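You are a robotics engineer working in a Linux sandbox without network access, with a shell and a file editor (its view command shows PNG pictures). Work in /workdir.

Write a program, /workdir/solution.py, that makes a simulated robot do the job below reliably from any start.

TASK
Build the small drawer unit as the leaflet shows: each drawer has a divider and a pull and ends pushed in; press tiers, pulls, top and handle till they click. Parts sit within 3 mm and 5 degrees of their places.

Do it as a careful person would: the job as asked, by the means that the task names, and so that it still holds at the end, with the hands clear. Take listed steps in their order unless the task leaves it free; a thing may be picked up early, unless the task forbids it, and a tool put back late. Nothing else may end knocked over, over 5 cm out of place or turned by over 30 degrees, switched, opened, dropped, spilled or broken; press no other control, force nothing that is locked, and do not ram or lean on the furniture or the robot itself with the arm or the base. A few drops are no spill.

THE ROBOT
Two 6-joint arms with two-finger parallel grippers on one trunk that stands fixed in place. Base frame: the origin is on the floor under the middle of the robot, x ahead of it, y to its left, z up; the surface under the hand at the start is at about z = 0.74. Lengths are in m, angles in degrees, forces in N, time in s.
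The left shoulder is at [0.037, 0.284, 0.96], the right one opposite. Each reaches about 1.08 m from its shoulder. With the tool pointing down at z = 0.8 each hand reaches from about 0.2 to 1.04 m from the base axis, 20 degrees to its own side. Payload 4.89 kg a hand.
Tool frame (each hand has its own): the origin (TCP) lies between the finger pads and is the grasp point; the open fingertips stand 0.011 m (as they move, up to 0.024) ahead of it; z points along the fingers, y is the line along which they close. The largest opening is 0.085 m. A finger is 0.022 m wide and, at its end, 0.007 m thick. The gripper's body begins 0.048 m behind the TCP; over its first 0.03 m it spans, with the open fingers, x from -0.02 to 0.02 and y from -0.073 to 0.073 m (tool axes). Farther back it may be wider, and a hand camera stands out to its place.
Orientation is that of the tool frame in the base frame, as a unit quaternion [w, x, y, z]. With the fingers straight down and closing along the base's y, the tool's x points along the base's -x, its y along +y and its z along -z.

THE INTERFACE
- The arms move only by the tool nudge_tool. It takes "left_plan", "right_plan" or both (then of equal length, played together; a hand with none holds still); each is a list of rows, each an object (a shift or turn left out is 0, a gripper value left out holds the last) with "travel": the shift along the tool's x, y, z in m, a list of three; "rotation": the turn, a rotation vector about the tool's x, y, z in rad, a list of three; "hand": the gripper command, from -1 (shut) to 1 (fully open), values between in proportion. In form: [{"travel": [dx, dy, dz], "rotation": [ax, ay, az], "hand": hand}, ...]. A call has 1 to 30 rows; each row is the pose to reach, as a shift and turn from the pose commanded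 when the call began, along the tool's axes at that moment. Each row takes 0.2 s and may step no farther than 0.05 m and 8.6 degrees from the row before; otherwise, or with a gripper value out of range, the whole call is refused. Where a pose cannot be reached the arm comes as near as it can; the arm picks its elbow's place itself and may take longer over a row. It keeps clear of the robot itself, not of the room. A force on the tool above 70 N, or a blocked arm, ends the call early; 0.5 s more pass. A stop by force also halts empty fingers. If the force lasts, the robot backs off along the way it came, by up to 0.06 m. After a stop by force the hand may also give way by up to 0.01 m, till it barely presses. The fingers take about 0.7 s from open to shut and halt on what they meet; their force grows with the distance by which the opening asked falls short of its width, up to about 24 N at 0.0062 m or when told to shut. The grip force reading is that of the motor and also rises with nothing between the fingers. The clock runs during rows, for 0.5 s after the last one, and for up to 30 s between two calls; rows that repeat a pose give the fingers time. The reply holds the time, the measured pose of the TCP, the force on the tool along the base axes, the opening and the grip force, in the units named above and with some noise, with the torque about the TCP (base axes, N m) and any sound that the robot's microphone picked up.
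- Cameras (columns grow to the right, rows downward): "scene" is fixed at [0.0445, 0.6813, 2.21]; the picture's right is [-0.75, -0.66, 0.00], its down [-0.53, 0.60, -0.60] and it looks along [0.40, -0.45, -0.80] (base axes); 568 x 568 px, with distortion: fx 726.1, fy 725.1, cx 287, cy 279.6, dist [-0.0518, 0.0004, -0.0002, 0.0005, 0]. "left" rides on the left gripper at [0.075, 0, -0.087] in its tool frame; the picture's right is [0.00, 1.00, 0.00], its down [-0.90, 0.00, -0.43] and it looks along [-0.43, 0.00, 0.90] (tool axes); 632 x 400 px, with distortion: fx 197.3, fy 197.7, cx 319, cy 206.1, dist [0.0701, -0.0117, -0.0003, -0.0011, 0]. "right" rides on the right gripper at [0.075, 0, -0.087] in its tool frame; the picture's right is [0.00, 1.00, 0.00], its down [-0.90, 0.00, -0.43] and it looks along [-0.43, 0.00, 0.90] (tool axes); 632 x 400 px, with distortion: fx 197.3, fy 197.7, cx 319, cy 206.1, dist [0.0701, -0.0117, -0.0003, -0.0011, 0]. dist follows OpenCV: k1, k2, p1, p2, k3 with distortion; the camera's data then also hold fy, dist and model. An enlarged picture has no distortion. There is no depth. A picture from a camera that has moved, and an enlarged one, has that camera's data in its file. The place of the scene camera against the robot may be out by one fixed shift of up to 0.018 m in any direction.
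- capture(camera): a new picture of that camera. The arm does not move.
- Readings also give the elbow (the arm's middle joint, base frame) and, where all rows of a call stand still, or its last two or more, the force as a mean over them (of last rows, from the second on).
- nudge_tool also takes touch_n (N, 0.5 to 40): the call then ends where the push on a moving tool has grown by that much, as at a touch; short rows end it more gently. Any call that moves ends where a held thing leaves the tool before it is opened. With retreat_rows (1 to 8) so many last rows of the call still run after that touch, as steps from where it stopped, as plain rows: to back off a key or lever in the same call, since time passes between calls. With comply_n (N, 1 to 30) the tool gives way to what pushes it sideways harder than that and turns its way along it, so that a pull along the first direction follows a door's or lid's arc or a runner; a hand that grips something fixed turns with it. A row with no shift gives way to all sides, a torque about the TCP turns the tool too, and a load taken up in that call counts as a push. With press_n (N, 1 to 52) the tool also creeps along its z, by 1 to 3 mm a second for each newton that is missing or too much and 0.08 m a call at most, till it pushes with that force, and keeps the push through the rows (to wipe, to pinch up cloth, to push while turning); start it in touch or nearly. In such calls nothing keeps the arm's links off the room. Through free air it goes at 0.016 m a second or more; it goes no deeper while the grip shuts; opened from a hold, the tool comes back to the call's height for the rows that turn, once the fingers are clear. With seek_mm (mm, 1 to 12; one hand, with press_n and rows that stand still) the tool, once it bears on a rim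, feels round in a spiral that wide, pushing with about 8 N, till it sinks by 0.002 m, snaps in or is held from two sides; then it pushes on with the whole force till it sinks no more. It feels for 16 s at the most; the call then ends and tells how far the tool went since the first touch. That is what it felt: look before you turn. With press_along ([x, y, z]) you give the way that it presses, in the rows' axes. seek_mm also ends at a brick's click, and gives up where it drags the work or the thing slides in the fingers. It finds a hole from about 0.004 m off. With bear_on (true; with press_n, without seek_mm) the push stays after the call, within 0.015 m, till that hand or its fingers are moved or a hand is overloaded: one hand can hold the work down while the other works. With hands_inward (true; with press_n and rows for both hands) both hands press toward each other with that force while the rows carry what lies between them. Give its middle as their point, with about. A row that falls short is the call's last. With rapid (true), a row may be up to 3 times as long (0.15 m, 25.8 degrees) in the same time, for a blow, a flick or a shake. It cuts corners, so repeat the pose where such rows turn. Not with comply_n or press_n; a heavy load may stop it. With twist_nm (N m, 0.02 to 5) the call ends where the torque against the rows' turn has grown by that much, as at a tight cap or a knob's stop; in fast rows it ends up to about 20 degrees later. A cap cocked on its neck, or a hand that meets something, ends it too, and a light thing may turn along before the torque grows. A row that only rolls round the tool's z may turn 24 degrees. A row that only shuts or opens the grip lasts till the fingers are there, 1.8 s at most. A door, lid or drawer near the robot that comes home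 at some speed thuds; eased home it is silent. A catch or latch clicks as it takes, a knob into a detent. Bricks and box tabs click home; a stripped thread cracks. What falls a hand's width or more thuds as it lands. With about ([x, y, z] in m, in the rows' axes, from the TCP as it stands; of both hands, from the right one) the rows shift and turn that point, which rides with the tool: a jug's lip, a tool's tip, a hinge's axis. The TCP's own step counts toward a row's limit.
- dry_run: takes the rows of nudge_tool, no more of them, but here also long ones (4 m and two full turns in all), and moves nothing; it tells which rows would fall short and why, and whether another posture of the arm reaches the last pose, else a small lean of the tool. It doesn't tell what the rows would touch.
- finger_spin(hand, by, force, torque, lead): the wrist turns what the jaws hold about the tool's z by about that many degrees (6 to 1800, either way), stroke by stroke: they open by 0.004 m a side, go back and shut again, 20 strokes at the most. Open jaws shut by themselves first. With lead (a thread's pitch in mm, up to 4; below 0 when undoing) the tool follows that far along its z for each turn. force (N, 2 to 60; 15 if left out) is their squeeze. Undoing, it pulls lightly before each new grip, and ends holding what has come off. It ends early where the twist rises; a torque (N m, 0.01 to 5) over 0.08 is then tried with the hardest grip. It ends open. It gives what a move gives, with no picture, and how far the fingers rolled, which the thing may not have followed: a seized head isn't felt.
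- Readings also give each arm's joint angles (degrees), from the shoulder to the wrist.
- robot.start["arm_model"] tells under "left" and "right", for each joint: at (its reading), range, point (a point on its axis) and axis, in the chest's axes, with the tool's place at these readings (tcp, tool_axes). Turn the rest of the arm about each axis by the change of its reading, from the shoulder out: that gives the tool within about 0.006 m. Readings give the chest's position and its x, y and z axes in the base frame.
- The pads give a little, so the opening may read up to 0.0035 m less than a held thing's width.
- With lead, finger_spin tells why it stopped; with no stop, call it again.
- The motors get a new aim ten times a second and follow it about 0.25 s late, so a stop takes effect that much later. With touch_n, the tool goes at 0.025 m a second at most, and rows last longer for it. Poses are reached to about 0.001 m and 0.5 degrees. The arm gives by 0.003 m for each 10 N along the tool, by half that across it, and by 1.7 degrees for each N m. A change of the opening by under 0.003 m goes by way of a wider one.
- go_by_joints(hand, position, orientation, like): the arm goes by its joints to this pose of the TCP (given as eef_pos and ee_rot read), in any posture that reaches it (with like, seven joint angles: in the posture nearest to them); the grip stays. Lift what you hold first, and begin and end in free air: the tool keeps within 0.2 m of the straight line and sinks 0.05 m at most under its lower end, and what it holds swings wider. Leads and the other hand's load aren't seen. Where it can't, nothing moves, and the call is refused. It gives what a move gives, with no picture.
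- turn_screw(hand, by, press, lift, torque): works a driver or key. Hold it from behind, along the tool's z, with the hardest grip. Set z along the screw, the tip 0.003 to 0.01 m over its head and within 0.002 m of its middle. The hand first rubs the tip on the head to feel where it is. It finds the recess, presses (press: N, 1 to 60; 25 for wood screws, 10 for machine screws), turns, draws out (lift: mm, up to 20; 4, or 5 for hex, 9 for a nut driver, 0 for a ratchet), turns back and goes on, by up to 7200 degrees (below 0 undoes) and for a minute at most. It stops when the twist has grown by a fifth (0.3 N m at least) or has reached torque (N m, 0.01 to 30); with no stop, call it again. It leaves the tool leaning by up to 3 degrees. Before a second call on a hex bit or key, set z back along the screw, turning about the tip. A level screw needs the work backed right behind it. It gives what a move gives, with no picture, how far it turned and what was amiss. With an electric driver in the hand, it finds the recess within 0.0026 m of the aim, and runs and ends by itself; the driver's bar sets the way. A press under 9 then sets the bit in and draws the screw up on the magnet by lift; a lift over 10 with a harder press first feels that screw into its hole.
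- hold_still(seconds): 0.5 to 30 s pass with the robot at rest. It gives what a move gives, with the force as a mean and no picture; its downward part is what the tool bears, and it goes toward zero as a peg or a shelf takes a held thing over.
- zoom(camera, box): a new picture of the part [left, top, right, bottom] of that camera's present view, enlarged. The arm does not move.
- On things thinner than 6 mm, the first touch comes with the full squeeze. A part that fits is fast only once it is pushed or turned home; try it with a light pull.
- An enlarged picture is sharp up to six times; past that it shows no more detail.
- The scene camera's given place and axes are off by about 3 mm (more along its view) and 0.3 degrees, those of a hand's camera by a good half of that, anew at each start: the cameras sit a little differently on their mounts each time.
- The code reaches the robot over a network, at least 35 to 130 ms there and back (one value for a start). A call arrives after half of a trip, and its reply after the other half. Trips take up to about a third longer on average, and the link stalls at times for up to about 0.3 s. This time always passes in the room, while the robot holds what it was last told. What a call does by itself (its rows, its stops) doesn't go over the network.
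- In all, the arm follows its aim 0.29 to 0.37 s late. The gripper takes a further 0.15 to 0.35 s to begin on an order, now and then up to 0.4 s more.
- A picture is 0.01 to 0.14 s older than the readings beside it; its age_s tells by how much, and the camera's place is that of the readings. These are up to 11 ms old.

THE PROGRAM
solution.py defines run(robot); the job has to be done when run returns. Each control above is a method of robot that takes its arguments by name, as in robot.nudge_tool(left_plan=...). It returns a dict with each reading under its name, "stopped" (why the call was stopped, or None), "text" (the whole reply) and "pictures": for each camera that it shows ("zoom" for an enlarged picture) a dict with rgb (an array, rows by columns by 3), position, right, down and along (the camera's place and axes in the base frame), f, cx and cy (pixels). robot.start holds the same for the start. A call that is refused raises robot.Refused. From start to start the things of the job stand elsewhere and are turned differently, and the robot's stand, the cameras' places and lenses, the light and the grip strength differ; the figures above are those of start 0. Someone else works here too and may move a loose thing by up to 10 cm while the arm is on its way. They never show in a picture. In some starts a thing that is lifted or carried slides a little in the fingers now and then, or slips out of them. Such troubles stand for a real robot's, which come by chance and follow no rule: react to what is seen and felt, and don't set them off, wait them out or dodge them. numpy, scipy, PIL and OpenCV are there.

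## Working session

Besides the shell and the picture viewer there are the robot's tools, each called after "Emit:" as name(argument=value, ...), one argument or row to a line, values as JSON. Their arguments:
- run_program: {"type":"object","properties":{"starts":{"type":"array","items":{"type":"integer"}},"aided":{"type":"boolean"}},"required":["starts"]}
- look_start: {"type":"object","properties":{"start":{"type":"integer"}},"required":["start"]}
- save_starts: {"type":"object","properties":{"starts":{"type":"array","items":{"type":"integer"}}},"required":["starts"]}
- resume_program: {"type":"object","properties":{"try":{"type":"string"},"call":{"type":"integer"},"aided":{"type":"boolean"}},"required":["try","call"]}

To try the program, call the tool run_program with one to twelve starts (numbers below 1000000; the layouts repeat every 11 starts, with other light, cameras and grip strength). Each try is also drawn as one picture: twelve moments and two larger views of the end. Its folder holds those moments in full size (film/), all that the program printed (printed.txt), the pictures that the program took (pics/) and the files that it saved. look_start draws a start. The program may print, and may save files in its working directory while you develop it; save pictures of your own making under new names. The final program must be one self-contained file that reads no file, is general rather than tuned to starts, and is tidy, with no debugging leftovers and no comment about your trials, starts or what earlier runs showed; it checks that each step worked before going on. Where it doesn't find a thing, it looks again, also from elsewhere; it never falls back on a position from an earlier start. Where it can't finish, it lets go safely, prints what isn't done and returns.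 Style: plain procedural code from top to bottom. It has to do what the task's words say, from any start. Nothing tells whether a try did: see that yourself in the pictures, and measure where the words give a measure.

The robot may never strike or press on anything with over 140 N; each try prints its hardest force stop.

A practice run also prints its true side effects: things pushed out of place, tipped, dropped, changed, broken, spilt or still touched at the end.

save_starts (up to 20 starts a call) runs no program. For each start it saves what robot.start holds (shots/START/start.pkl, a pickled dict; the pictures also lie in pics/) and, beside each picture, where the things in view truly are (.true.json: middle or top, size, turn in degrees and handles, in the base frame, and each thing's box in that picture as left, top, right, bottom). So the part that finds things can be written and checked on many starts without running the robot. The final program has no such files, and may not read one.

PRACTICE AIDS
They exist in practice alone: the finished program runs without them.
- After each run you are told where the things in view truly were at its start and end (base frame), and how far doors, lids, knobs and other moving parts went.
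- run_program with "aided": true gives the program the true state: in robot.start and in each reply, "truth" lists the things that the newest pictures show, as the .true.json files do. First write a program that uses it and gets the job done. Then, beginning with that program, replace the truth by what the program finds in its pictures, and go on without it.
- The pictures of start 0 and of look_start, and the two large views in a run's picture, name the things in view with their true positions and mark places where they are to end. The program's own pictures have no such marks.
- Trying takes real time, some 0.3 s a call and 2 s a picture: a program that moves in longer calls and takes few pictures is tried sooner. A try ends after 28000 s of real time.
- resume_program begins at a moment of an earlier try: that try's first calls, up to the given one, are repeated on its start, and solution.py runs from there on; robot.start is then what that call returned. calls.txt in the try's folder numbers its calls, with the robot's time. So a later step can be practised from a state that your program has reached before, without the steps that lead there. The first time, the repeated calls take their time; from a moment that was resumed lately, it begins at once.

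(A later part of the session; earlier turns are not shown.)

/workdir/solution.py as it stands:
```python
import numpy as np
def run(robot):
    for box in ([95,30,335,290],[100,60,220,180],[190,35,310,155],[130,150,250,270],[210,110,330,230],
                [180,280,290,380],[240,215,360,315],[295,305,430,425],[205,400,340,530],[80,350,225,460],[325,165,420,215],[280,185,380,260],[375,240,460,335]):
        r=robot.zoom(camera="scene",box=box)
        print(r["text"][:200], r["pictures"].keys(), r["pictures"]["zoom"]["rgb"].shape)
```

View /workdir/tmp/a.png

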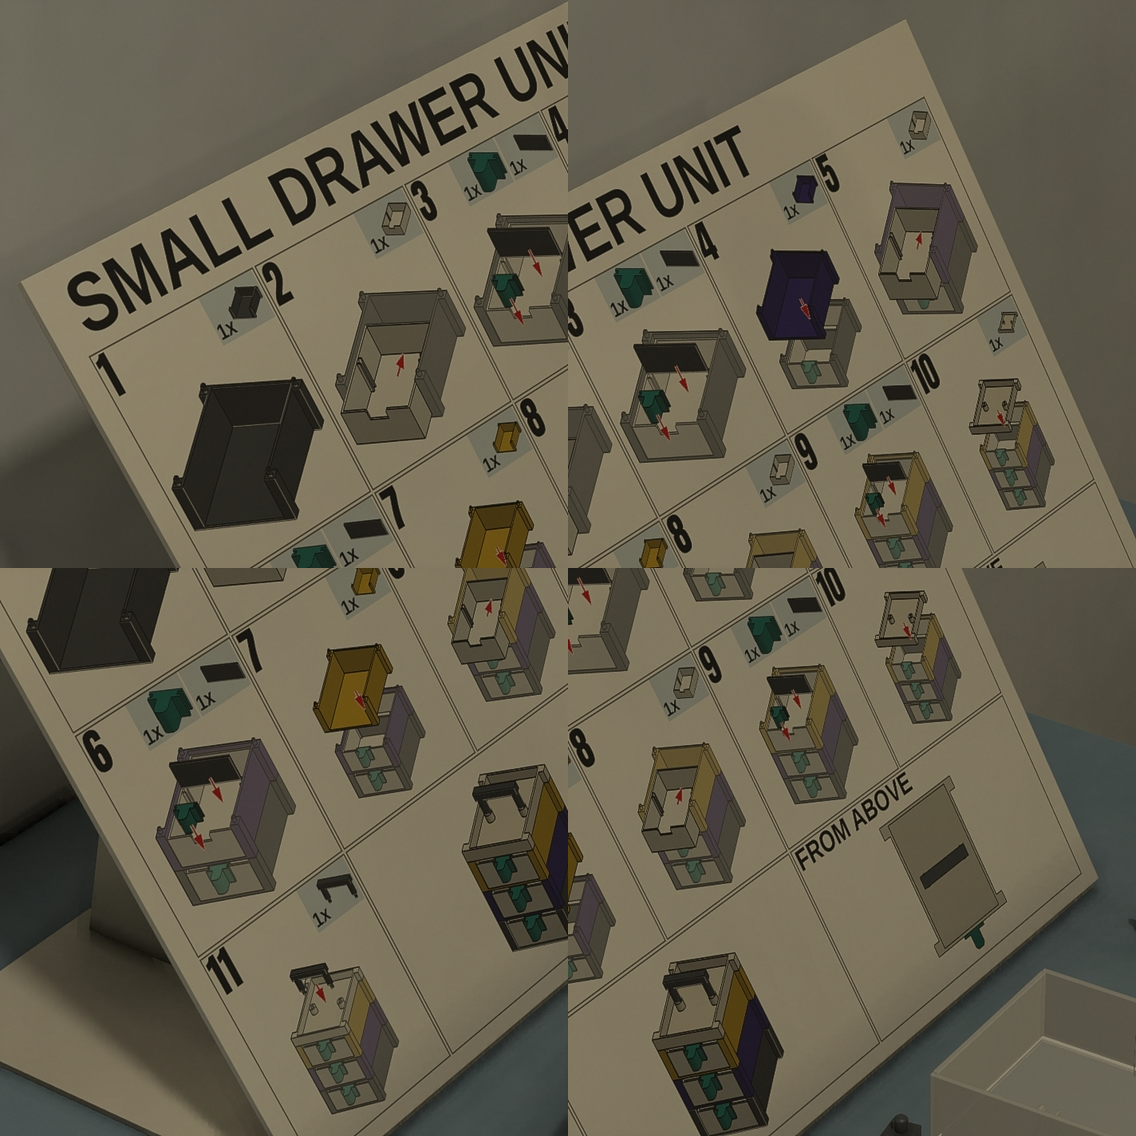

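View /workdir/tmp/b.png

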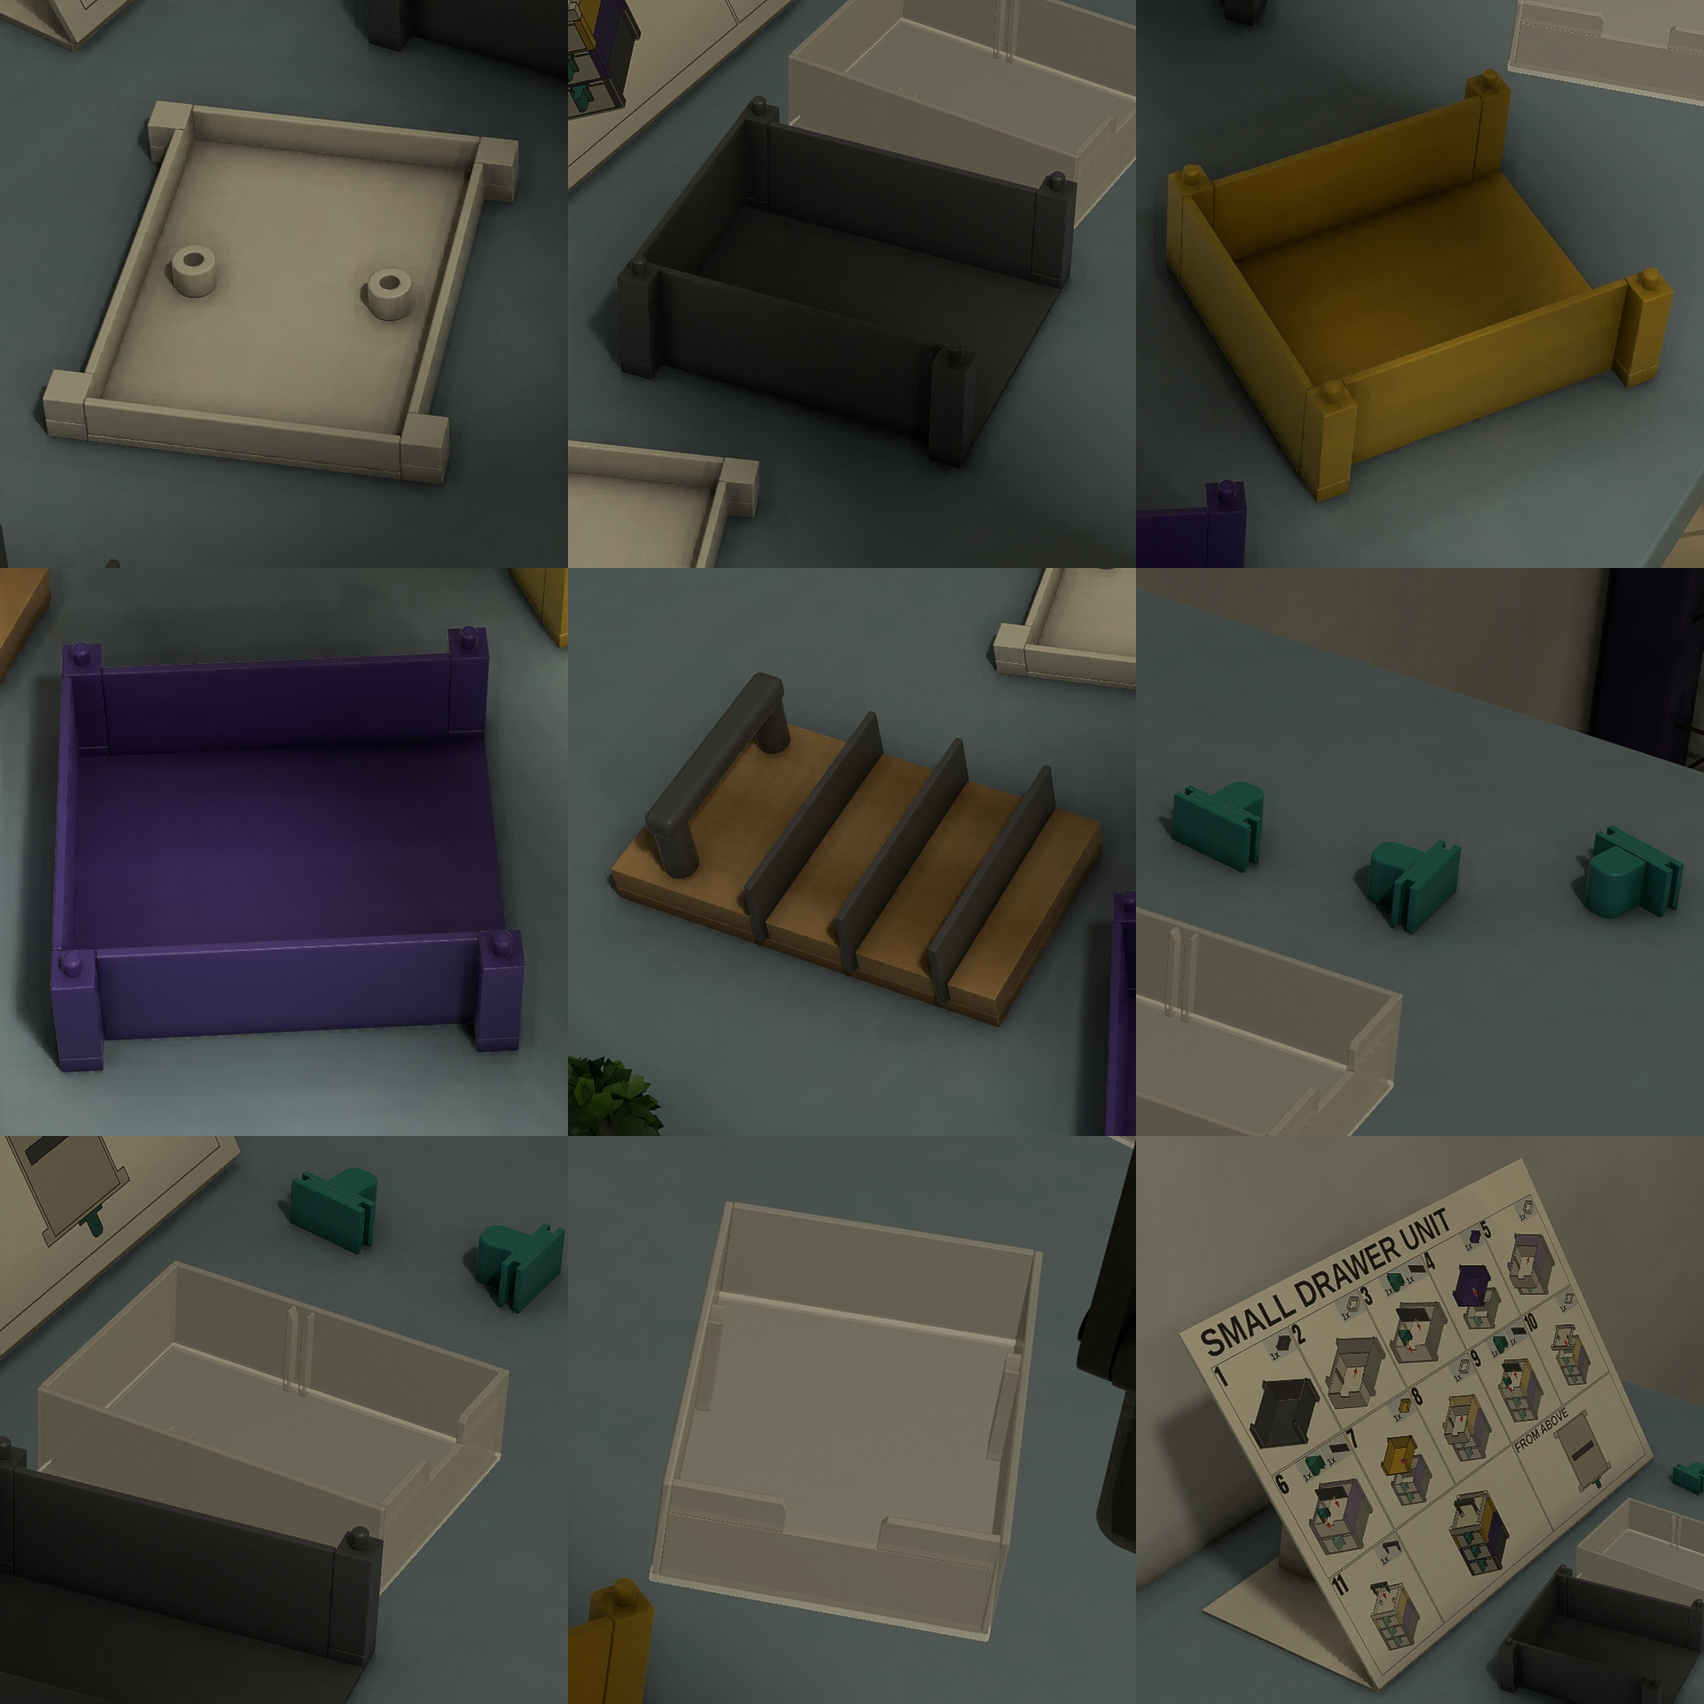

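View /workdir/runs/002_start1/film.png

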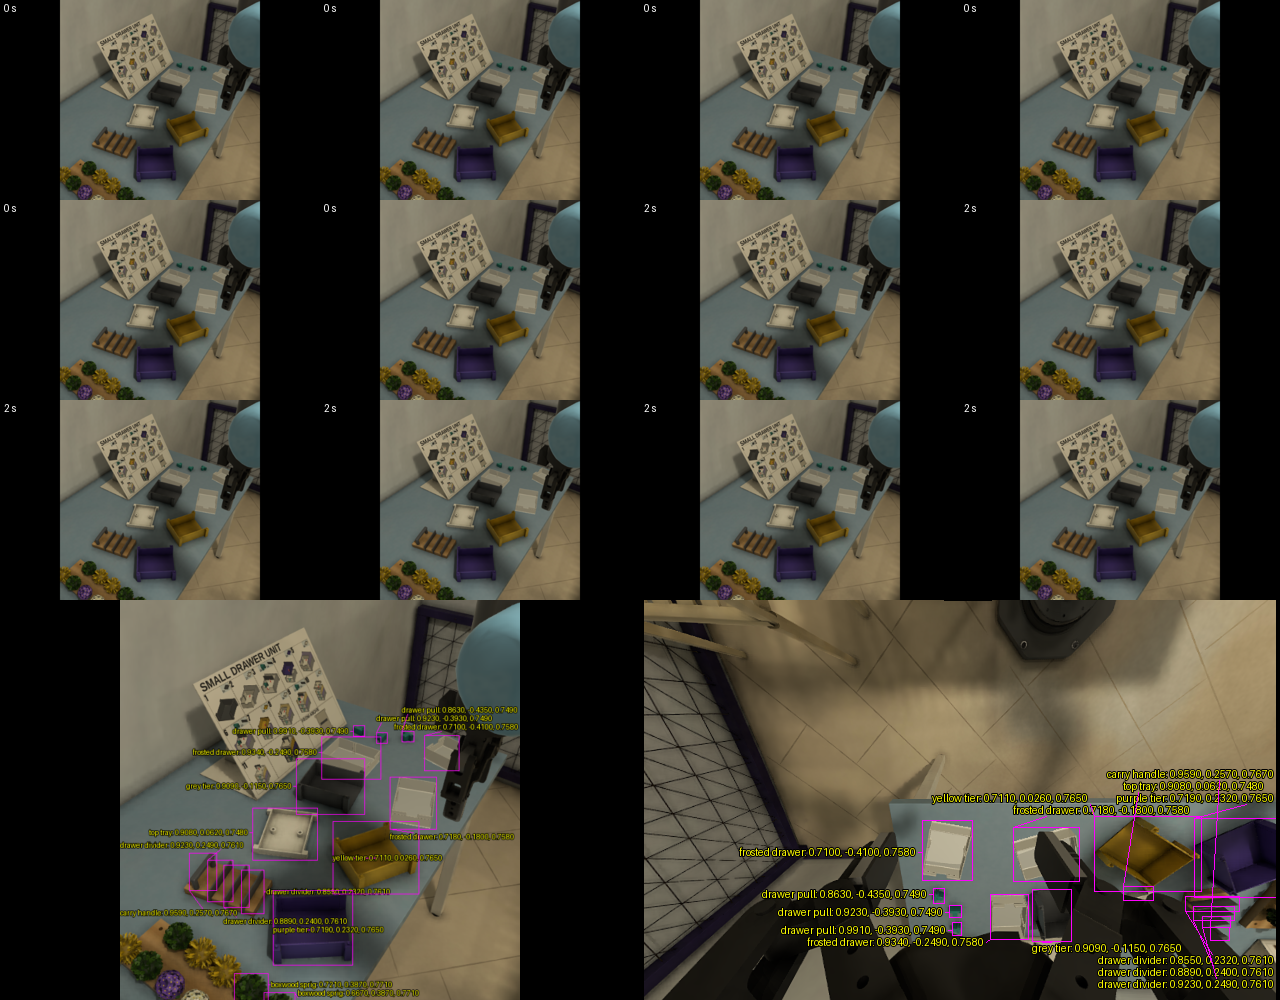

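```bash
cd /workdir; mkdir -p dev; cat > dev/base0.py <<'EOF'
import numpy as np, time, json, pickle
from scipy.spatial.transform import Rotation as Rot
def mat(R,p):
    T=np.eye(4);T[:3,:3]=R;T[:3,3]=p;return T
def pose_of(r,h):
    w,x,y,z=r[h+'_ee_rot'];return mat(Rot.from_quat([x,y,z,w]).as_matrix(),r[h+'_eef_pos'])
DOWN=np.diag([-1.,1,-1])
def rz(a): return Rot.from_euler('z',a,degrees=True).as_matrix()
def ry(a): return Rot.from_euler('y',a,degrees=True).as_matrix()
S={}
def call(name,**k):
    t=time.time(); r=getattr(S['robot'],name)(**k); 
    print(name,'%.1fs'%(time.time()-t),list(r.get('pictures',{}).keys()),r.get('stopped'))
    if 'left_eef_pos' in r: S['r']=r
    return r
def rows_to(T0,T1,hand=None,step=0.04):
    D=np.linalg.inv(T0)@T1; rv=Rot.from_matrix(D[:3,:3]).as_rotvec()
    n=int(max(1,np.ceil(np.linalg.norm(D[:3,3])/step),np.ceil(np.degrees(np.linalg.norm(rv))/8)))
    rows=[{'travel':(D[:3,3]*k/n).tolist(),'rotation':(rv*k/n).tolist()} for k in range(1,n+1)]
    if hand is not None:
        for r in rows: r['hand']=hand
    return rows
def move(h,T,hand=None,step=0.04,**k):
    r=call('nudge_tool',**{h+'_plan':rows_to(pose_of(S['r'],h),T,hand,step)},**k)
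    E=np.linalg.inv(T)@pose_of(r,h); print('  err mm',np.round(E[:3,3]*1e3,2),'deg',np.round(Rot.from_matrix(E[:3,:3]).as_rotvec(degrees=True),2))
    return r
EOF
cat dev/base0.py - > solution.py <<'EOF'
def run(robot):
    S['robot']=robot;S['r']=robot.start
    print(robot.start['truth'][:2])
    r=move('right',mat(DOWN,[0.72,-0.18,0.92]))
    print(r['text']); print([k for k in r])
    r=call('zoom',camera='right',box=[219,130,419,257]); print(r['text'],{k:v for k,v in r['pictures']['zoom'].items() if k!='rgb'}, r['pictures']['zoom']['rgb'].shape)
    r=call('zoom',camera='right',box=[19,30,219,230]); print(r['text'],{k:v for k,v in r['pictures']['zoom'].items() if k!='rgb'}, r['pictures']['zoom']['rgb'].shape)
    r=call('capture',camera='right'); print(r['text'],{k:v for k,v in r['pictures']['right'].items() if k!='rgb'})
    r=call('hold_still',seconds=0.5); print(r['text'])
    r=move('right',mat(DOWN,[0.72,-0.18,0.92]),hand=-1)
    r=move('right',mat(rz(90)@DOWN,[0.72,-0.18,0.88]),hand=-1)
    r=call('dry_run',right_plan=[{'travel':[0,-0.4,0]}]); print(r['text'])
    r=call('go_by_joints',hand='right',position=[0.72,-0.3,0.95],orientation=[0,0,1,0]); print(r['text'])
    r=call('hold_still',seconds=0.5); print(r['text'])
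    r=call('nudge_tool',left_plan=[{'hand':0}]); print(r['text'])
    r=call('nudge_tool',left_plan=[{'hand':-1}],right_plan=[{'hand':1}]); print(r['text'])
EOF
```

```text
(no output)
```

Emit:
run_program(
  starts=[1],
  aided=true,
)

```text
start 1: the program ran to its end; ended at 18 s after 12 calls; force stops 0; side effects: none; picture: runs/003_start1/film.png
truly, at the start (base frame, m): grey tier middle [0.909, -0.115, 0.765], turned -79.0 degrees; frosted drawer middle [0.718, -0.18, 0.758], turned -161.0 degrees; drawer divider middle [0.855, 0.232, 0.761], turned -76.0 degrees; frosted drawer middle [0.71, -0.41, 0.758], turned 78.0 degrees; drawer divider middle [0.889, 0.24, 0.761], turned -76.0 degrees; frosted drawer middle [0.934, -0.249, 0.758], turned -87.0 degrees; drawer divider middle [0.923, 0.249, 0.761], turned -76.0 degrees; purple tier middle [0.719, 0.232, 0.765], turned -52.0 degrees; yellow tier middle [0.711, 0.026, 0.765], turned -32.0 degrees; top tray middle [0.908, 0.062, 0.748], turned 25.0 degrees; carry handle middle [0.959, 0.257, 0.767], turned -76.0 degrees; drawer pull middle [0.923, -0.393, 0.749], turned 91.0 degrees; drawer pull middle [0.863, -0.435, 0.749], turned 165.0 degrees; drawer pull middle [0.991, -0.393, 0.749], turned -9.0 degrees; boxwood sprig middle [0.667, 0.387, 0.771], turned -90.0 degrees; boxwood sprig middle [0.721, 0.387, 0.771], turned -90.0 degrees
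truly, at the end (base frame, m): grey tier middle [0.909, -0.115, 0.765], turned -79.0 degrees; frosted drawer middle [0.718, -0.18, 0.758], turned -161.0 degrees; drawer divider middle [0.855, 0.232, 0.761], turned -76.0 degrees; frosted drawer middle [0.71, -0.41, 0.758], turned 78.0 degrees; drawer divider middle [0.889, 0.24, 0.761], turned -76.0 degrees; frosted drawer middle [0.934, -0.249, 0.758], turned -87.0 degrees; drawer divider middle [0.923, 0.249, 0.761], turned -76.0 degrees; purple tier middle [0.719, 0.232, 0.765], turned -52.0 degrees; yellow tier middle [0.711, 0.026, 0.765], turned -32.0 degrees; top tray middle [0.908, 0.062, 0.748], turned 25.0 degrees; carry handle middle [0.959, 0.257, 0.767], turned -76.0 degrees; drawer pull middle [0.923, -0.393, 0.749], turned 91.0 degrees; drawer pull middle [0.863, -0.435, 0.749], turned 165.0 degrees; drawer pull middle [0.991, -0.393, 0.749], turned -9.0 degrees; boxwood sprig middle [0.667, 0.387, 0.771], turned -90.0 degrees; boxwood sprig middle [0.721, 0.387, 0.771], turned -90.0 degrees
4.3
left_eef_pos: [0.5459, 0.1273, 1.0795]
left_ee_rot: [0.0, 0.0, 1.0, 0.0]
left_force: [0.2, 0.6, 0.4]
left_mean force: [0.24, -0.29, -0.06]
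left_ft_torque: [-0.02, -0.02, 0.01]
left_opening: 0.0855
left_grip_force: 0.1
left_joint angles: [17.4, 8.6, 0.0, 90.0, 98.6, 90.0, 17.4]
left_elbow: [0.1193, 0.3945, 1.3799]
right_eef_pos: [0.7199, -0.2999, 0.9495]
right_ee_rot: [0.0, -0.002, 1.0, 0.002]
right_force: [0.6, -0.7, 0.8]
right_mean force: [-0.01, 0.0, 0.08]
right_ft_torque: [0.02, 0.02, 0.01]
right_opening: 0.0003
right_grip_force: 17.2
right_joint angles: [-1.3, 27.1, 0.0, 84.9, 112.0, 89.8, -1.5]
right_elbow: [0.2542, -0.4193, 1.3375]
chest position: [0.0, 0.0, 0.9601]
chest axes: [[1.0, 0.0, 0.0], [0.0, 1.0, 0.0], [0.0, 0.0, 1.0]]
nudge_tool 2.1s [] None
clock: 16.5
left_eef_pos: [0.5459, 0.1273, 1.0795]
left_ee_rot: [0.0, 0.0, 1.0, 0.0]
left_force: [-0.7, 0.6, 0.3]
left_mean force: [-0.17, -0.14, 0.13]
left_ft_torque: [-0.03, 0.0, 0.01]
left_opening: 0.043
left_grip_force: 0.1
left_joint angles: [17.4, 8.6, 0.0, 90.0, 98.6, 90.0, 17.4]
left_elbow: [0.1193, 0.3945, 1.3799]
right_eef_pos: [0.72, -0.2998, 0.9496]
right_ee_rot: [0.0, -0.002, 1.0, 0.002]
right_force: [0.3, -0.3, 0.1]
right_mean force: [0.01, 0.12, 0.0]
right_ft_torque: [-0.02, 0.0, 0.03]
right_opening: 0.0003
right_grip_force: 16.9
right_joint angles: [-1.3, 27.1, 0.0, 84.9, 112.0, 89.8, -1.5]
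right_elbow: [0.2542, -0.4193, 1.3375]
left joints allow a turn about the tool's z of: [190.0, -150.0]
chest position: [0.0, 0.0, 0.9601]
chest axes: [[1.0, 0.0, 0.0], [0.0, 1.0, 0.0], [0.0, 0.0, 1.0]]
nudge_tool 2.1s [] None
clock: 18.4
left_eef_pos: [0.5459, 0.1273, 1.0795]
left_ee_rot: [0.0, 0.0, 1.0, 0.0]
left_force: [0.8, -0.6, -0.8]
left_mean force: [-0.11, 0.04, 0.15]
left_ft_torque: [-0.03, 0.01, 0.01]
left_opening: 0.0002
left_grip_force: 17.5
left_joint angles: [17.4, 8.6, 0.0, 90.0, 98.6, 90.0, 17.4]
left_elbow: [0.1193, 0.3945, 1.3799]
right_eef_pos: [0.72, -0.2998, 0.9496]
right_ee_rot: [0.0, -0.002, 1.0, 0.002]
right_force: [-0.6, 0.5, -0.8]
right_mean force: [-0.11, 0.07, 0.15]
right_ft_torque: [-0.01, 0.02, -0.01]
right_opening: 0.085
right_grip_force: 0.0
right_joint angles: [-1.3, 27.1, 0.0, 84.9, 112.0, 89.8, -1.5]
right_elbow: [0.2542, -0.4193, 1.3375]
left joints allow a turn about the tool's z of: [190.0, -150.0]
right joints allow a turn about the tool's z of: [170.0, -170.0]
chest position: [0.0, 0.0, 0.9601]
chest axes: [[1.0, 0.0, 0.0], [0.0, 1.0, 0.0], [0.0, 0.0, 1.0]]
```

```bash
cd /workdir; ls runs; D=$(ls -d runs/* | tail -1); cat $D/printed.txt | cut -c1-600; ls $D/pics; cat $D/calls.txt
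```

```text
002_start1
003_start1
[{'name': 'grey tier', 'centre': [0.909, -0.115, 0.765], 'size': [0.116, 0.13, 0.05], 'yaw': -79.0, 'tilt': 0, 'foot_top_z': [0.74, 0.79]}, {'name': 'frosted drawer', 'centre': [0.718, -0.18, 0.758], 'size': [0.09, 0.126, 0.036], 'yaw': -161.0, 'tilt': 0, 'foot_top_z': [0.74, 0.776]}]
nudge_tool 3.2s [] None
  err mm [-0.1  1.9 -1.9] deg [0. 0. 0.]
clock: 3.3
left_eef_pos: [0.5459, 0.1273, 1.0795]
left_ee_rot: [0.0, 0.0, 1.0, 0.0]
left_force: [0.1, 1.7, 0.0]
left_ft_torque: [0.0, 0.0, 0.0]
left_opening: 0.0855
left_grip_force: 0.0
left_joint angles: [17.4, 8.6, 0.0, 90.0, 98.6, 90.0, 17.4]
left_elbow: [0.1193, 0.3945, 1.3799]
right_eef_pos: [0.7201, -0.1781, 0.9219]
right_ee_rot: [0.0, 0.0, 1.0, 0.0]
right_force: [0.0, 0.5, -0.6]
right_ft_torque: [0.02, 0.0, 0.02]
right_opening: 0.0852
right_grip_force: 0.1
right_joint angles: [9.1, 32.7, 0.0, 80.4, 113.1, 90.0, 9.1]
right_elbow: [0.2842, -0.3766, 1.3177]
right joints allow a turn about the tool's z of: [160.0, -180.0]
chest position: [0.0, 0.0, 0.9601]
chest axes: [[1.0, 0.0, 0.0], [0.0, 1.0, 0.0], [0.0, 0.0, 1.0]]
['stopped', 'text', 'clock', 'left_eef_pos', 'left_ee_rot', 'left_force', 'left_ft_torque', 'left_opening', 'left_grip_force', 'left_joint angles', 'left_elbow', 'right_eef_pos', 'right_ee_rot', 'right_force', 'right_ft_torque', 'right_opening', 'right_grip_force', 'right_joint angles', 'right_elbow', "right joints allow a turn about the tool's z of", 'chest position', 'chest axes', 'truth', 'pictures']
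zoom 1.5s ['zoom'] None
3.15 times; it has an f, cx and cy of its own {'position': array([ 0.6457, -0.1791,  1.0092]), 'right': array([-1.e-03,  1.e+00,  8.e-04]), 'down': array([9.026e-01, 6.000e-04, 4.305e-01]), 'along': array([ 0.4305,  0.0012, -0.9026]), 'f': 621.5, 'cx': 315.4, 'cy': 236.5, 'age_s': 0.046} (396, 632, 3)
zoom 1.4s ['zoom'] None
2.09 times; it has an f, cx and cy of its own {'position': array([ 0.6457, -0.1791,  1.0092]), 'right': array([-1.e-03,  1.e+00,  8.e-04]), 'down': array([9.026e-01, 5.000e-04, 4.306e-01]), 'along': array([ 0.4306,  0.0011, -0.9026]), 'f': 411.9, 'cx': 647.5, 'cy': 346.8, 'age_s': 0.019} (396, 632, 3)
capture 1.4s ['right'] None
taken {'position': array([ 0.6457, -0.1791,  1.0092]), 'right': array([-1.e-03,  1.e+00,  7.e-04]), 'down': array([9.025e-01, 6.000e-04, 4.306e-01]), 'along': array([ 0.4306,  0.0011, -0.9025]), 'f': 197.3, 'cx': 319.0, 'cy': 206.1, 'fy': 197.7, 'dist': array([ 0.0701, -0.0117, -0.0003, -0.0011,  0.    ]), 'model': 'radial', 'age_s': 0.048}
hold_still 1.1s [] None
clock: 4.8
left_eef_pos: [0.5459, 0.1273, 1.0795]
left_ee_rot: [0.0, 0.0, 1.0, 0.0]
left_force: [0.8, 0.0, 0.6]
left_mean force: [-0.19, -0.06, 0.06]
left_ft_torque: [-0.01, -0.03, 0.01]
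left_opening: 0.0855
left_grip_force: 0.0
left_joint angles: [17.4, 8.6, 0.0, 90.0, 98.6, 90.0, 17.4]
left_elbow: [0.1193, 0.3945, 1.3799]
right_eef_pos: [0.7201, -0.1781, 0.9219]
right_ee_rot: [0.0, 0.0, 1.0, 0.0]
right_force: [0.6, 0.0, -1.1]
right_mean force: [0.08, -0.2, -0.22]
right_ft_torque: [0.0, 0.01, 0.03]
right_opening: 0.0852
right_grip_force: 0.0
right_joint angles: [9.1, 32.7, 0.0, 80.4, 113.1, 90.0, 9.1]
right_elbow: [0.2842, -0.3766, 1.3177]
chest position: [0.0, 0.0, 0.9601]
chest axes: [[1.0, 0.0, 0.0], [0.0, 1.0, 0.0], [0.0, 0.0, 1.0]]
nudge_tool 2.3s [] None
  err mm [ 0.3 -0.8  0.7] deg [0. 0. 0.]
nudge_tool 4.0s [] None
  err mm [ 0.  -0.4  1.1] deg [-0.24  0.08  0.16]
dry_run 0.4s [] None
right hand would fall short: row 1 (row 1: joint 3 at its end (1 is at the shoulder); short by 0.184 m and 0.0 degrees; no clear posture reaches the last pose from here)
go_by_joints 3.0s [] None
clock: 13.1
left_eef_pos: [0.5459, 0.1273, 1.0795]
left_ee_rot: [0.0, 0.0, 1.0, 0.0]
left_force: [-0.8, 0.0, 0.0]
left_ft_torque: [-0.01, -0.02, 0.03]
left_opening: 0.0855
left_grip_force: 0.0
left_joint angles: [17.4, 8.6, 0.0, 90.0, 98.6, 90.0, 17.4]
left_elbow: [0.1193, 0.3945, 1.3799]
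right_eef_pos: [0.7199, -0.3001, 0.9496]
right_ee_rot: [0.0, -0.001, 1.0, 0.002]
right_force: [0.3, 0.0, 0.2]
right_ft_torque: [0.01, 0.0, 0.0]
right_opening: 0.0003
right_grip_force: 17.0
right_joint angles: [-1.3, 27.1, 0.0, 84.9, 112.0, 89.8, -1.4]
right_elbow: [0.2542, -0.4193, 1.3375]
chest position: [0.0, 0.0, 0.9601]
chest axes: [[1.0, -0.0001, 0.0], [0.0001, 1.0, 0.0], [0.0, 0.0, 1.0]]
hold_still 1.9s [] None
clock: 14.3
left_eef_pos: [0.5459, 0.1273, 1.0795]
left_ee_rot: [0.0, 0.0, 1.0, 0.0]
left_force: [0.2, 0.6, 0.4]
left_mean force: [0.24, -0.29, -0.06]
left_ft_torque: [-0.02, -0.02, 0.01]
left_opening: 0.0855
left_grip_force: 0.1
left_joint angles: [17.4, 8.6, 0.0, 90.0, 98.6, 90.0, 17.4]
left_elbow: [0.1193, 0.3945, 1.3799]
right_eef_pos: [0.7199, -0.2999, 0.9495]
right_ee_rot: [0.0, -0.002, 1.0, 0.002]
right_force: [0.6, -0.7, 0.8]
right_mean force: [-0.01, 0.0, 0.08]
right_ft_torque: [0.02, 0.02, 0.01]
right_opening: 0.0003
right_grip_force: 17.2
right_joint angles: [-1.3, 27.1, 0.0, 84.9, 112.0, 89.8, -1.5]
right_elbow: [0.2542, -0.4193, 1.3375]
chest position: [0.0, 0.0, 0.9601]
chest axes: [[1.0, 0.0, 0.0], [0.0, 1.0, 0.0], [0.0, 0.0, 1.0]]
nudge_tool 2.1s [] None
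clock: 16.5
left_eef_pos: [0.5459, 0.1273, 1.0795]
left_ee_rot: [0.0, 0.0, 1.0, 0.0]
left_force: [-0.7, 0.6, 0.3]
left_mean force: [-0.17, -0.14, 0.13]
left_ft_torque: [-0.03, 0.0, 0.01]
left_opening: 0.043
left_grip_force: 0.1
left_joint angles: [17.4, 8.6, 0.0, 90.0, 98.6, 90.0, 17.4]
left_elbow: [0.1193, 0.3945, 1.3799]
right_eef_pos: [0.72, -0.2998, 0.9496]
right_ee_rot: [0.0, -0.002, 1.0, 0.002]
right_force: [0.3, -0.3, 0.1]
right_mean force: [0.01, 0.12, 0.0]
right_ft_torque: [-0.02, 0.0, 0.03]
right_opening: 0.0003
right_grip_force: 16.9
right_joint angles: [-1.3, 27.1, 0.0, 84.9, 112.0, 89.8, -1.5]
right_elbow: [0.2542, -0.4193, 1.3375]
left joints allow a turn about the tool's z of: [190.0, -150.0]
chest position: [0.0, 0.0, 0.9601]
chest axes: [[1.0, 0.0, 0.0], [0.0, 1.0, 0.0], [0.0, 0.0, 1.0]]
nudge_tool 2.1s [] None
clock: 18.4
left_eef_pos: [0.5459, 0.1273, 1.0795]
left_ee_rot: [0.0, 0.0, 1.0, 0.0]
left_force: [0.8, -0.6, -0.8]
left_mean force: [-0.11, 0.04, 0.15]
left_ft_torque: [-0.03, 0.01, 0.01]
left_opening: 0.0002
left_grip_force: 17.5
left_joint angles: [17.4, 8.6, 0.0, 90.0, 98.6, 90.0, 17.4]
left_elbow: [0.1193, 0.3945, 1.3799]
right_eef_pos: [0.72, -0.2998, 0.9496]
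right_ee_rot: [0.0, -0.002, 1.0, 0.002]
right_force: [-0.6, 0.5, -0.8]
right_mean force: [-0.11, 0.07, 0.15]
right_ft_torque: [-0.01, 0.02, -0.01]
right_opening: 0.085
right_grip_force: 0.0
right_joint angles: [-1.3, 27.1, 0.0, 84.9, 112.0, 89.8, -1.5]
right_elbow: [0.2542, -0.4193, 1.3375]
left joints allow a turn about the tool's z of: [190.0, -150.0]
right joints allow a turn about the tool's z of: [170.0, -170.0]
chest position: [0.0, 0.0, 0.9601]
chest axes: [[1.0, 0.0, 0.0], [0.0, 1.0, 0.0], [0.0, 0.0, 1.0]]
000_left.json
000_left.png
000_right.json
000_right.png
000_scene.json
000_scene.png
002_zoom.json
002_zoom.png
003_zoom.json
003_zoom.png
004_right.json
004_right.png
1 3.3 s nudge_tool
2 3.4 s zoom
3 3.5 s zoom
4 3.7 s capture
5 4.8 s hold_still
6 7.3 s nudge_tool
7 10.5 s nudge_tool
8 10.6 s dry_run
9 13.1 s go_by_joints
10 14.3 s hold_still
11 16.5 s nudge_tool
12 18.4 s nudge_tool
```

```bash
cd /workdir; cat >> dev/base0.py <<'EOF'
CAMP=np.array([0.075,0,-0.087]); CAMA=np.array([-0.4305,0,0.9026])
CMD={}
def mv(h,T,hand=None,step=0.04,**k):
    T0=CMD.get(h); 
    if T0 is None: T0=pose_of(S['r'],h)
    r=getattr(S['robot'],'nudge_tool')(**{h+'_plan':rows_to(T0,T,hand,step)},**k); S['r']=r; CMD[h]=T
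    E=np.linalg.inv(T)@pose_of(r,h); print('mv',h,np.round(T[:3,3],4),'err mm',np.round((pose_of(r,h)[:3,3]-T[:3,3])*1e3,2),'deg',np.round(Rot.from_matrix(E[:3,:3]).as_rotvec(degrees=True),2),r['stopped'],r[h+'_force'],r[h+'_opening'],r['clock'])
    return r
def view(P,yaw,tilt,d):
    R=rz(yaw)@ry(-tilt)@DOWN
    return mat(R,np.array(P)-R@(CAMP+d*CAMA))
def zoom_on(h,P,rad,tag):
    T=pose_of(S['r'],h); q=T[:3,:3].T@(np.array(P)-T[:3,3])-CAMP
    z=q@CAMA; u=319+197.3*q[1]/z; v=206+197.3*(q@np.array([-0.9026,0,-0.4305]))/z; s=max(197.3*rad/z,33)
    r=S['robot'].zoom(camera=h,box=[int(max(0,u-1.58*s)),int(max(0,v-s)),int(min(631,u+1.58*s)),int(min(399,v+s))])
    pickle.dump({'pic':r['pictures']['zoom'],'T':T,'truth':r.get('truth')},open(tag+'.pkl','wb'))
EOF
cat dev/base0.py - > solution.py <<'EOF'
def run(robot):
    S['robot']=robot;S['r']=robot.start
    mv('left',mat(DOWN,[0.6,0.45,1.0]))
    n=0
    for name,P,rad,d in (('tier',[0.711,0.026,0.765],0.09,0.24),('drawer',[0.718,-0.18,0.758],0.085,0.22),('pull',[0.863,-0.435,0.749],0.025,0.16)):
        for yaw,tilt in ((0,0),(-90,0),(-150,0),(90,0),(20,-25),(0,25)):
            if name=='pull' and tilt<0: continue
            T=view(P,yaw,tilt,d)
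            if yaw==90: mv('right',view(P,-30,0,d))
            mv('right',T); zoom_on('right',P,rad,f'{name}{yaw}_{tilt}')
    # leaflet
    mv('right',mat(ry(-15)@DOWN,[0.88,-0.2,0.98]))
    mv('right',mat(ry(-30)@DOWN,[0.92,-0.08,0.98]))
    robot.capture(camera='right')
    for b in ([180,110,340,210],[300,110,460,210],[180,190,340,290],[300,190,460,290]): robot.zoom(camera='right',box=b)
    mv('right',mat(DOWN,[0.7,-0.3,0.98]))
    for name,P,rad,d,vs in (('tray',[0.908,0.062,0.748],0.09,0.24,((0,15),(-50,15),(-25,30))),('rack',[0.905,0.245,0.76],0.09,0.24,((0,0),(-70,0),(70,0),(0,30))),('handle',[0.959,0.257,0.767],0.045,0.17,((14,20),(-60,15)))):
        for yaw,tilt in vs:
            mv('left',view(P,yaw,tilt,d)); zoom_on('left',P,rad,f'{name}{yaw}_{tilt}')
    mv('left',mat(DOWN,[0.7,0.3,0.95]))
    for dx in (0,0,0.001,0.002,0.001,0,0.005,0.0053,0.0056,0.005):
        mv('left',mat(DOWN,[0.7+dx,0.3+dx,0.95]))
EOF
```

```text
(no output)
```

Emit:
run_program(
  starts=[1],
  aided=true,
)

```text
start 1: the program ran to its end; ended at 111 s after 75 calls; force stops 0; side effects: none; picture: runs/004_start1/film.png
truly, at the start (base frame, m): grey tier middle [0.909, -0.115, 0.765], turned -79.0 degrees; frosted drawer middle [0.718, -0.18, 0.758], turned -161.0 degrees; drawer divider middle [0.855, 0.232, 0.761], turned -76.0 degrees; frosted drawer middle [0.71, -0.41, 0.758], turned 78.0 degrees; drawer divider middle [0.889, 0.24, 0.761], turned -76.0 degrees; frosted drawer middle [0.934, -0.249, 0.758], turned -87.0 degrees; drawer divider middle [0.923, 0.249, 0.761], turned -76.0 degrees; purple tier middle [0.719, 0.232, 0.765], turned -52.0 degrees; yellow tier middle [0.711, 0.026, 0.765], turned -32.0 degrees; top tray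 middle [0.908, 0.062, 0.748], turned 25.0 degrees; carry handle middle [0.959, 0.257, 0.767], turned -76.0 degrees; drawer pull middle [0.923, -0.393, 0.749], turned 91.0 degrees; drawer pull middle [0.863, -0.435, 0.749], turned 165.0 degrees; drawer pull middle [0.991, -0.393, 0.749], turned -9.0 degrees; boxwood sprig middle [0.667, 0.387, 0.771], turned -90.0 degrees; boxwood sprig middle [0.721, 0.387, 0.771], turned -90.0 degrees
truly, at the end (base frame, m): grey tier middle [0.909, -0.115, 0.765], turned -79.0 degrees; frosted drawer middle [0.718, -0.18, 0.758], turned -161.0 degrees; drawer divider middle [0.855, 0.232, 0.761], turned -76.0 degrees; frosted drawer middle [0.71, -0.41, 0.758], turned 78.0 degrees; drawer divider middle [0.889, 0.24, 0.761], turned -76.0 degrees; frosted drawer middle [0.934, -0.249, 0.758], turned -87.0 degrees; drawer divider middle [0.923, 0.249, 0.761], turned -76.0 degrees; purple tier middle [0.7, 0.255, 0.765], turned -52.0 degrees; yellow tier middle [0.711, 0.026, 0.765], turned -32.0 degrees; top tray middle [0.908, 0.062, 0.748], turned 25.0 degrees; carry handle middle [0.959, 0.257, 0.767], turned -76.0 degrees; drawer pull middle [0.923, -0.393, 0.749], turned 91.0 degrees; drawer pull middle [0.863, -0.435, 0.749], turned 165.0 degrees; drawer pull middle [0.991, -0.393, 0.749], turned -9.0 degrees; boxwood sprig middle [0.721, 0.387, 0.771], turned -90.0 degrees; boxwood sprig middle [0.667, 0.387, 0.771], turned -90.0 degrees
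1 -2.55 -8.96] None [0.3, -0.3, 0.6] 0.0852 68.0
mv right [ 0.92 -0.08  0.98] err mm [ 8.3 21.2  1. ] deg [-8.06 -2.42 -7.46] None [0.5, 0.5, 0.0] 0.0852 69.6
mv right [ 0.7  -0.3   0.98] err mm [ 52.8 -10.6 -17.7] deg [ -3.21  -2.76 -10.22] None [-0.2, -0.5, 0.3] 0.0852 72.6
mv left [0.8471 0.062  0.8659] err mm [1.   1.7  0.82] deg [ 0.21 -0.17 -0.14] None [-0.5, 0.6, 0.1] 0.0855 76.7
mv left [0.8689 0.1087 0.8659] err mm [-0.05  0.94 -0.88] deg [0.01 0.04 0.13] None [-0.7, 0.0, -0.1] 0.0855 79.9
mv left [0.827  0.0998 0.8461] err mm [-0.83 -0.16  0.3 ] deg [ 0.07 -0.07 -0.14] None [-0.6, 1.2, 0.3] 0.0855 81.7
mv left [0.8767 0.245  0.8896] err mm [ 0.12 -0.1  -0.22] deg [ 0.23 -0.11  0.11] None [0.6, 0.2, 0.1] 0.0855 83.6
mv left [0.8953 0.2716 0.8896] err mm [-1.11 -0.11  0.08] deg [ 0.35 -0.1  -0.11] None [0.2, -0.3, 0.8] 0.0855 86.3
mv left [0.8953 0.2184 0.8896] err mm [-0.51 -0.19  0.08] deg [-0.19 -0.13 -0.05] None [0.1, 0.9, 0.0] 0.0855 90.8
mv left [0.8157 0.245  0.8581] err mm [-0.76  0.3   1.2 ] deg [0.06 0.2  0.22] None [0.5, 0.5, 0.4] 0.0855 93.7
mv left [0.9386 0.2519 0.8301] err mm [ 0.59 -0.62  0.94] deg [ 0.1   0.29 -0.01] None [-0.4, -0.6, 0.2] 0.0855 95.4
mv left [0.9513 0.2704 0.8316] err mm [0.02 0.43 0.45] deg [-0.    0.02  0.16] None [-1.1, 0.7, -1.0] 0.0855 98.3
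mv left [0.7  0.3  0.95] err mm [-3.   0.7 -0.2] deg [ 0.11 -0.11  0.  ] None [0.6, 0.1, 0.4] 0.0855 100.8
mv left [0.7  0.3  0.95] err mm [-2.5  0.8  0.1] deg [0.11 0.11 0.11] None [-0.3, 0.2, -0.3] 0.0855 101.8
mv left [0.7  0.3  0.95] err mm [-2.5  0.8  0.1] deg [0.11 0.11 0.11] None [0.3, -0.2, -0.4] 0.0855 102.7
mv left [0.701 0.301 0.95 ] err mm [-1.7  0.6  1. ] deg [0.11 0.   0.11] None [1.0, -0.4, -0.2] 0.0855 103.7
mv left [0.702 0.302 0.95 ] err mm [-2.   0.4  0.8] deg [0.11 0.11 0.11] None [0.3, -0.1, -0.5] 0.0855 104.7
mv left [0.701 0.301 0.95 ] err mm [-1.  -0.1  1. ] deg [0.11 0.   0.11] None [0.6, 0.1, 0.4] 0.0855 105.6
mv left [0.7  0.3  0.95] err mm [-1.7  0.   0.1] deg [0.11 0.   0.11] None [-0.2, -0.5, 0.1] 0.0855 106.6
mv left [0.705 0.305 0.95 ] err mm [-1.7 -0.2 -0.1] deg [0.11 0.11 0.11] None [-0.3, 0.0, -0.3] 0.0855 107.6
mv left [0.7053 0.3053 0.95  ] err mm [-2.  -0.6  0.2] deg [0.11 0.11 0.11] None [-0.3, 0.5, 0.0] 0.0855 108.6
mv left [0.7056 0.3056 0.95  ] err mm [-1.3 -0.3 -0.8] deg [0.11 0.11 0.11] None [-0.3, 0.0, -0.1] 0.0855 109.5
mv left [0.705 0.305 0.95 ] err mm [-0.7  0.3 -0.7] deg [0.11 0.11 0.11] None [0.0, -0.3, -0.1] 0.0855 110.5
```

```bash
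cd /workdir; D=$(ls -d runs/* | tail -1); ls $D $D/pics | tr '\n' ' '
```

```text
runs/004_start1: calls.txt drawer-150_0.pkl drawer-90_0.pkl drawer0_0.pkl drawer0_25.pkl drawer20_-25.pkl drawer90_0.pkl film film.png handle-60_15.pkl handle14_20.pkl pics printed.txt pull-150_0.pkl pull-90_0.pkl pull0_0.pkl pull0_25.pkl pull90_0.pkl rack-70_0.pkl rack0_0.pkl rack0_30.pkl rack70_0.pkl solution.py tier-150_0.pkl tier-90_0.pkl tier0_0.pkl tier0_25.pkl tier20_-25.pkl tier90_0.pkl tray-25_30.pkl tray-50_15.pkl tray0_15.pkl  runs/004_start1/pics: 000_left.json 000_left.png 000_right.json 000_right.png 000_scene.json 000_scene.png 004_zoom.json 004_zoom.png 006_zoom.json 006_zoom.png 009_zoom.json 009_zoom.png 013_zoom.json 013_zoom.png 015_zoom.json 015_zoom.png 018_zoom.json 018_zoom.png 020_zoom.json 020_zoom.png 023_zoom.json 023_zoom.png 025_zoom.json 025_zoom.png 029_zoom.json 029_zoom.png 032_zoom.json 032_zoom.png 034_zoom.json 034_zoom.png 037_zoom.json 037_zoom.png 039_zoom.json 039_zoom.png 042_zoom.json 042_zoom.png 046_zoom.json 046_zoom.png 048_zoom.json 048_zoom.png 052_right.json 052_right.png 053_zoom.json 053_zoom.png 054_zoom.json 054_zoom.png 055_zoom.json 055_zoom.png 056_zoom.json 056_zoom.png 060_zoom.json 060_zoom.png 062_zoom.json 062_zoom.png 064_zoom.json 064_zoom.png 067_zoom.json 067_zoom.png 069_zoom.json 069_zoom.png 072_zoom.json 072_zoom.png 074_zoom.json 074_zoom.png 076_zoom.json 076_zoom.png 079_zoom.json 079_zoom.png 
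```

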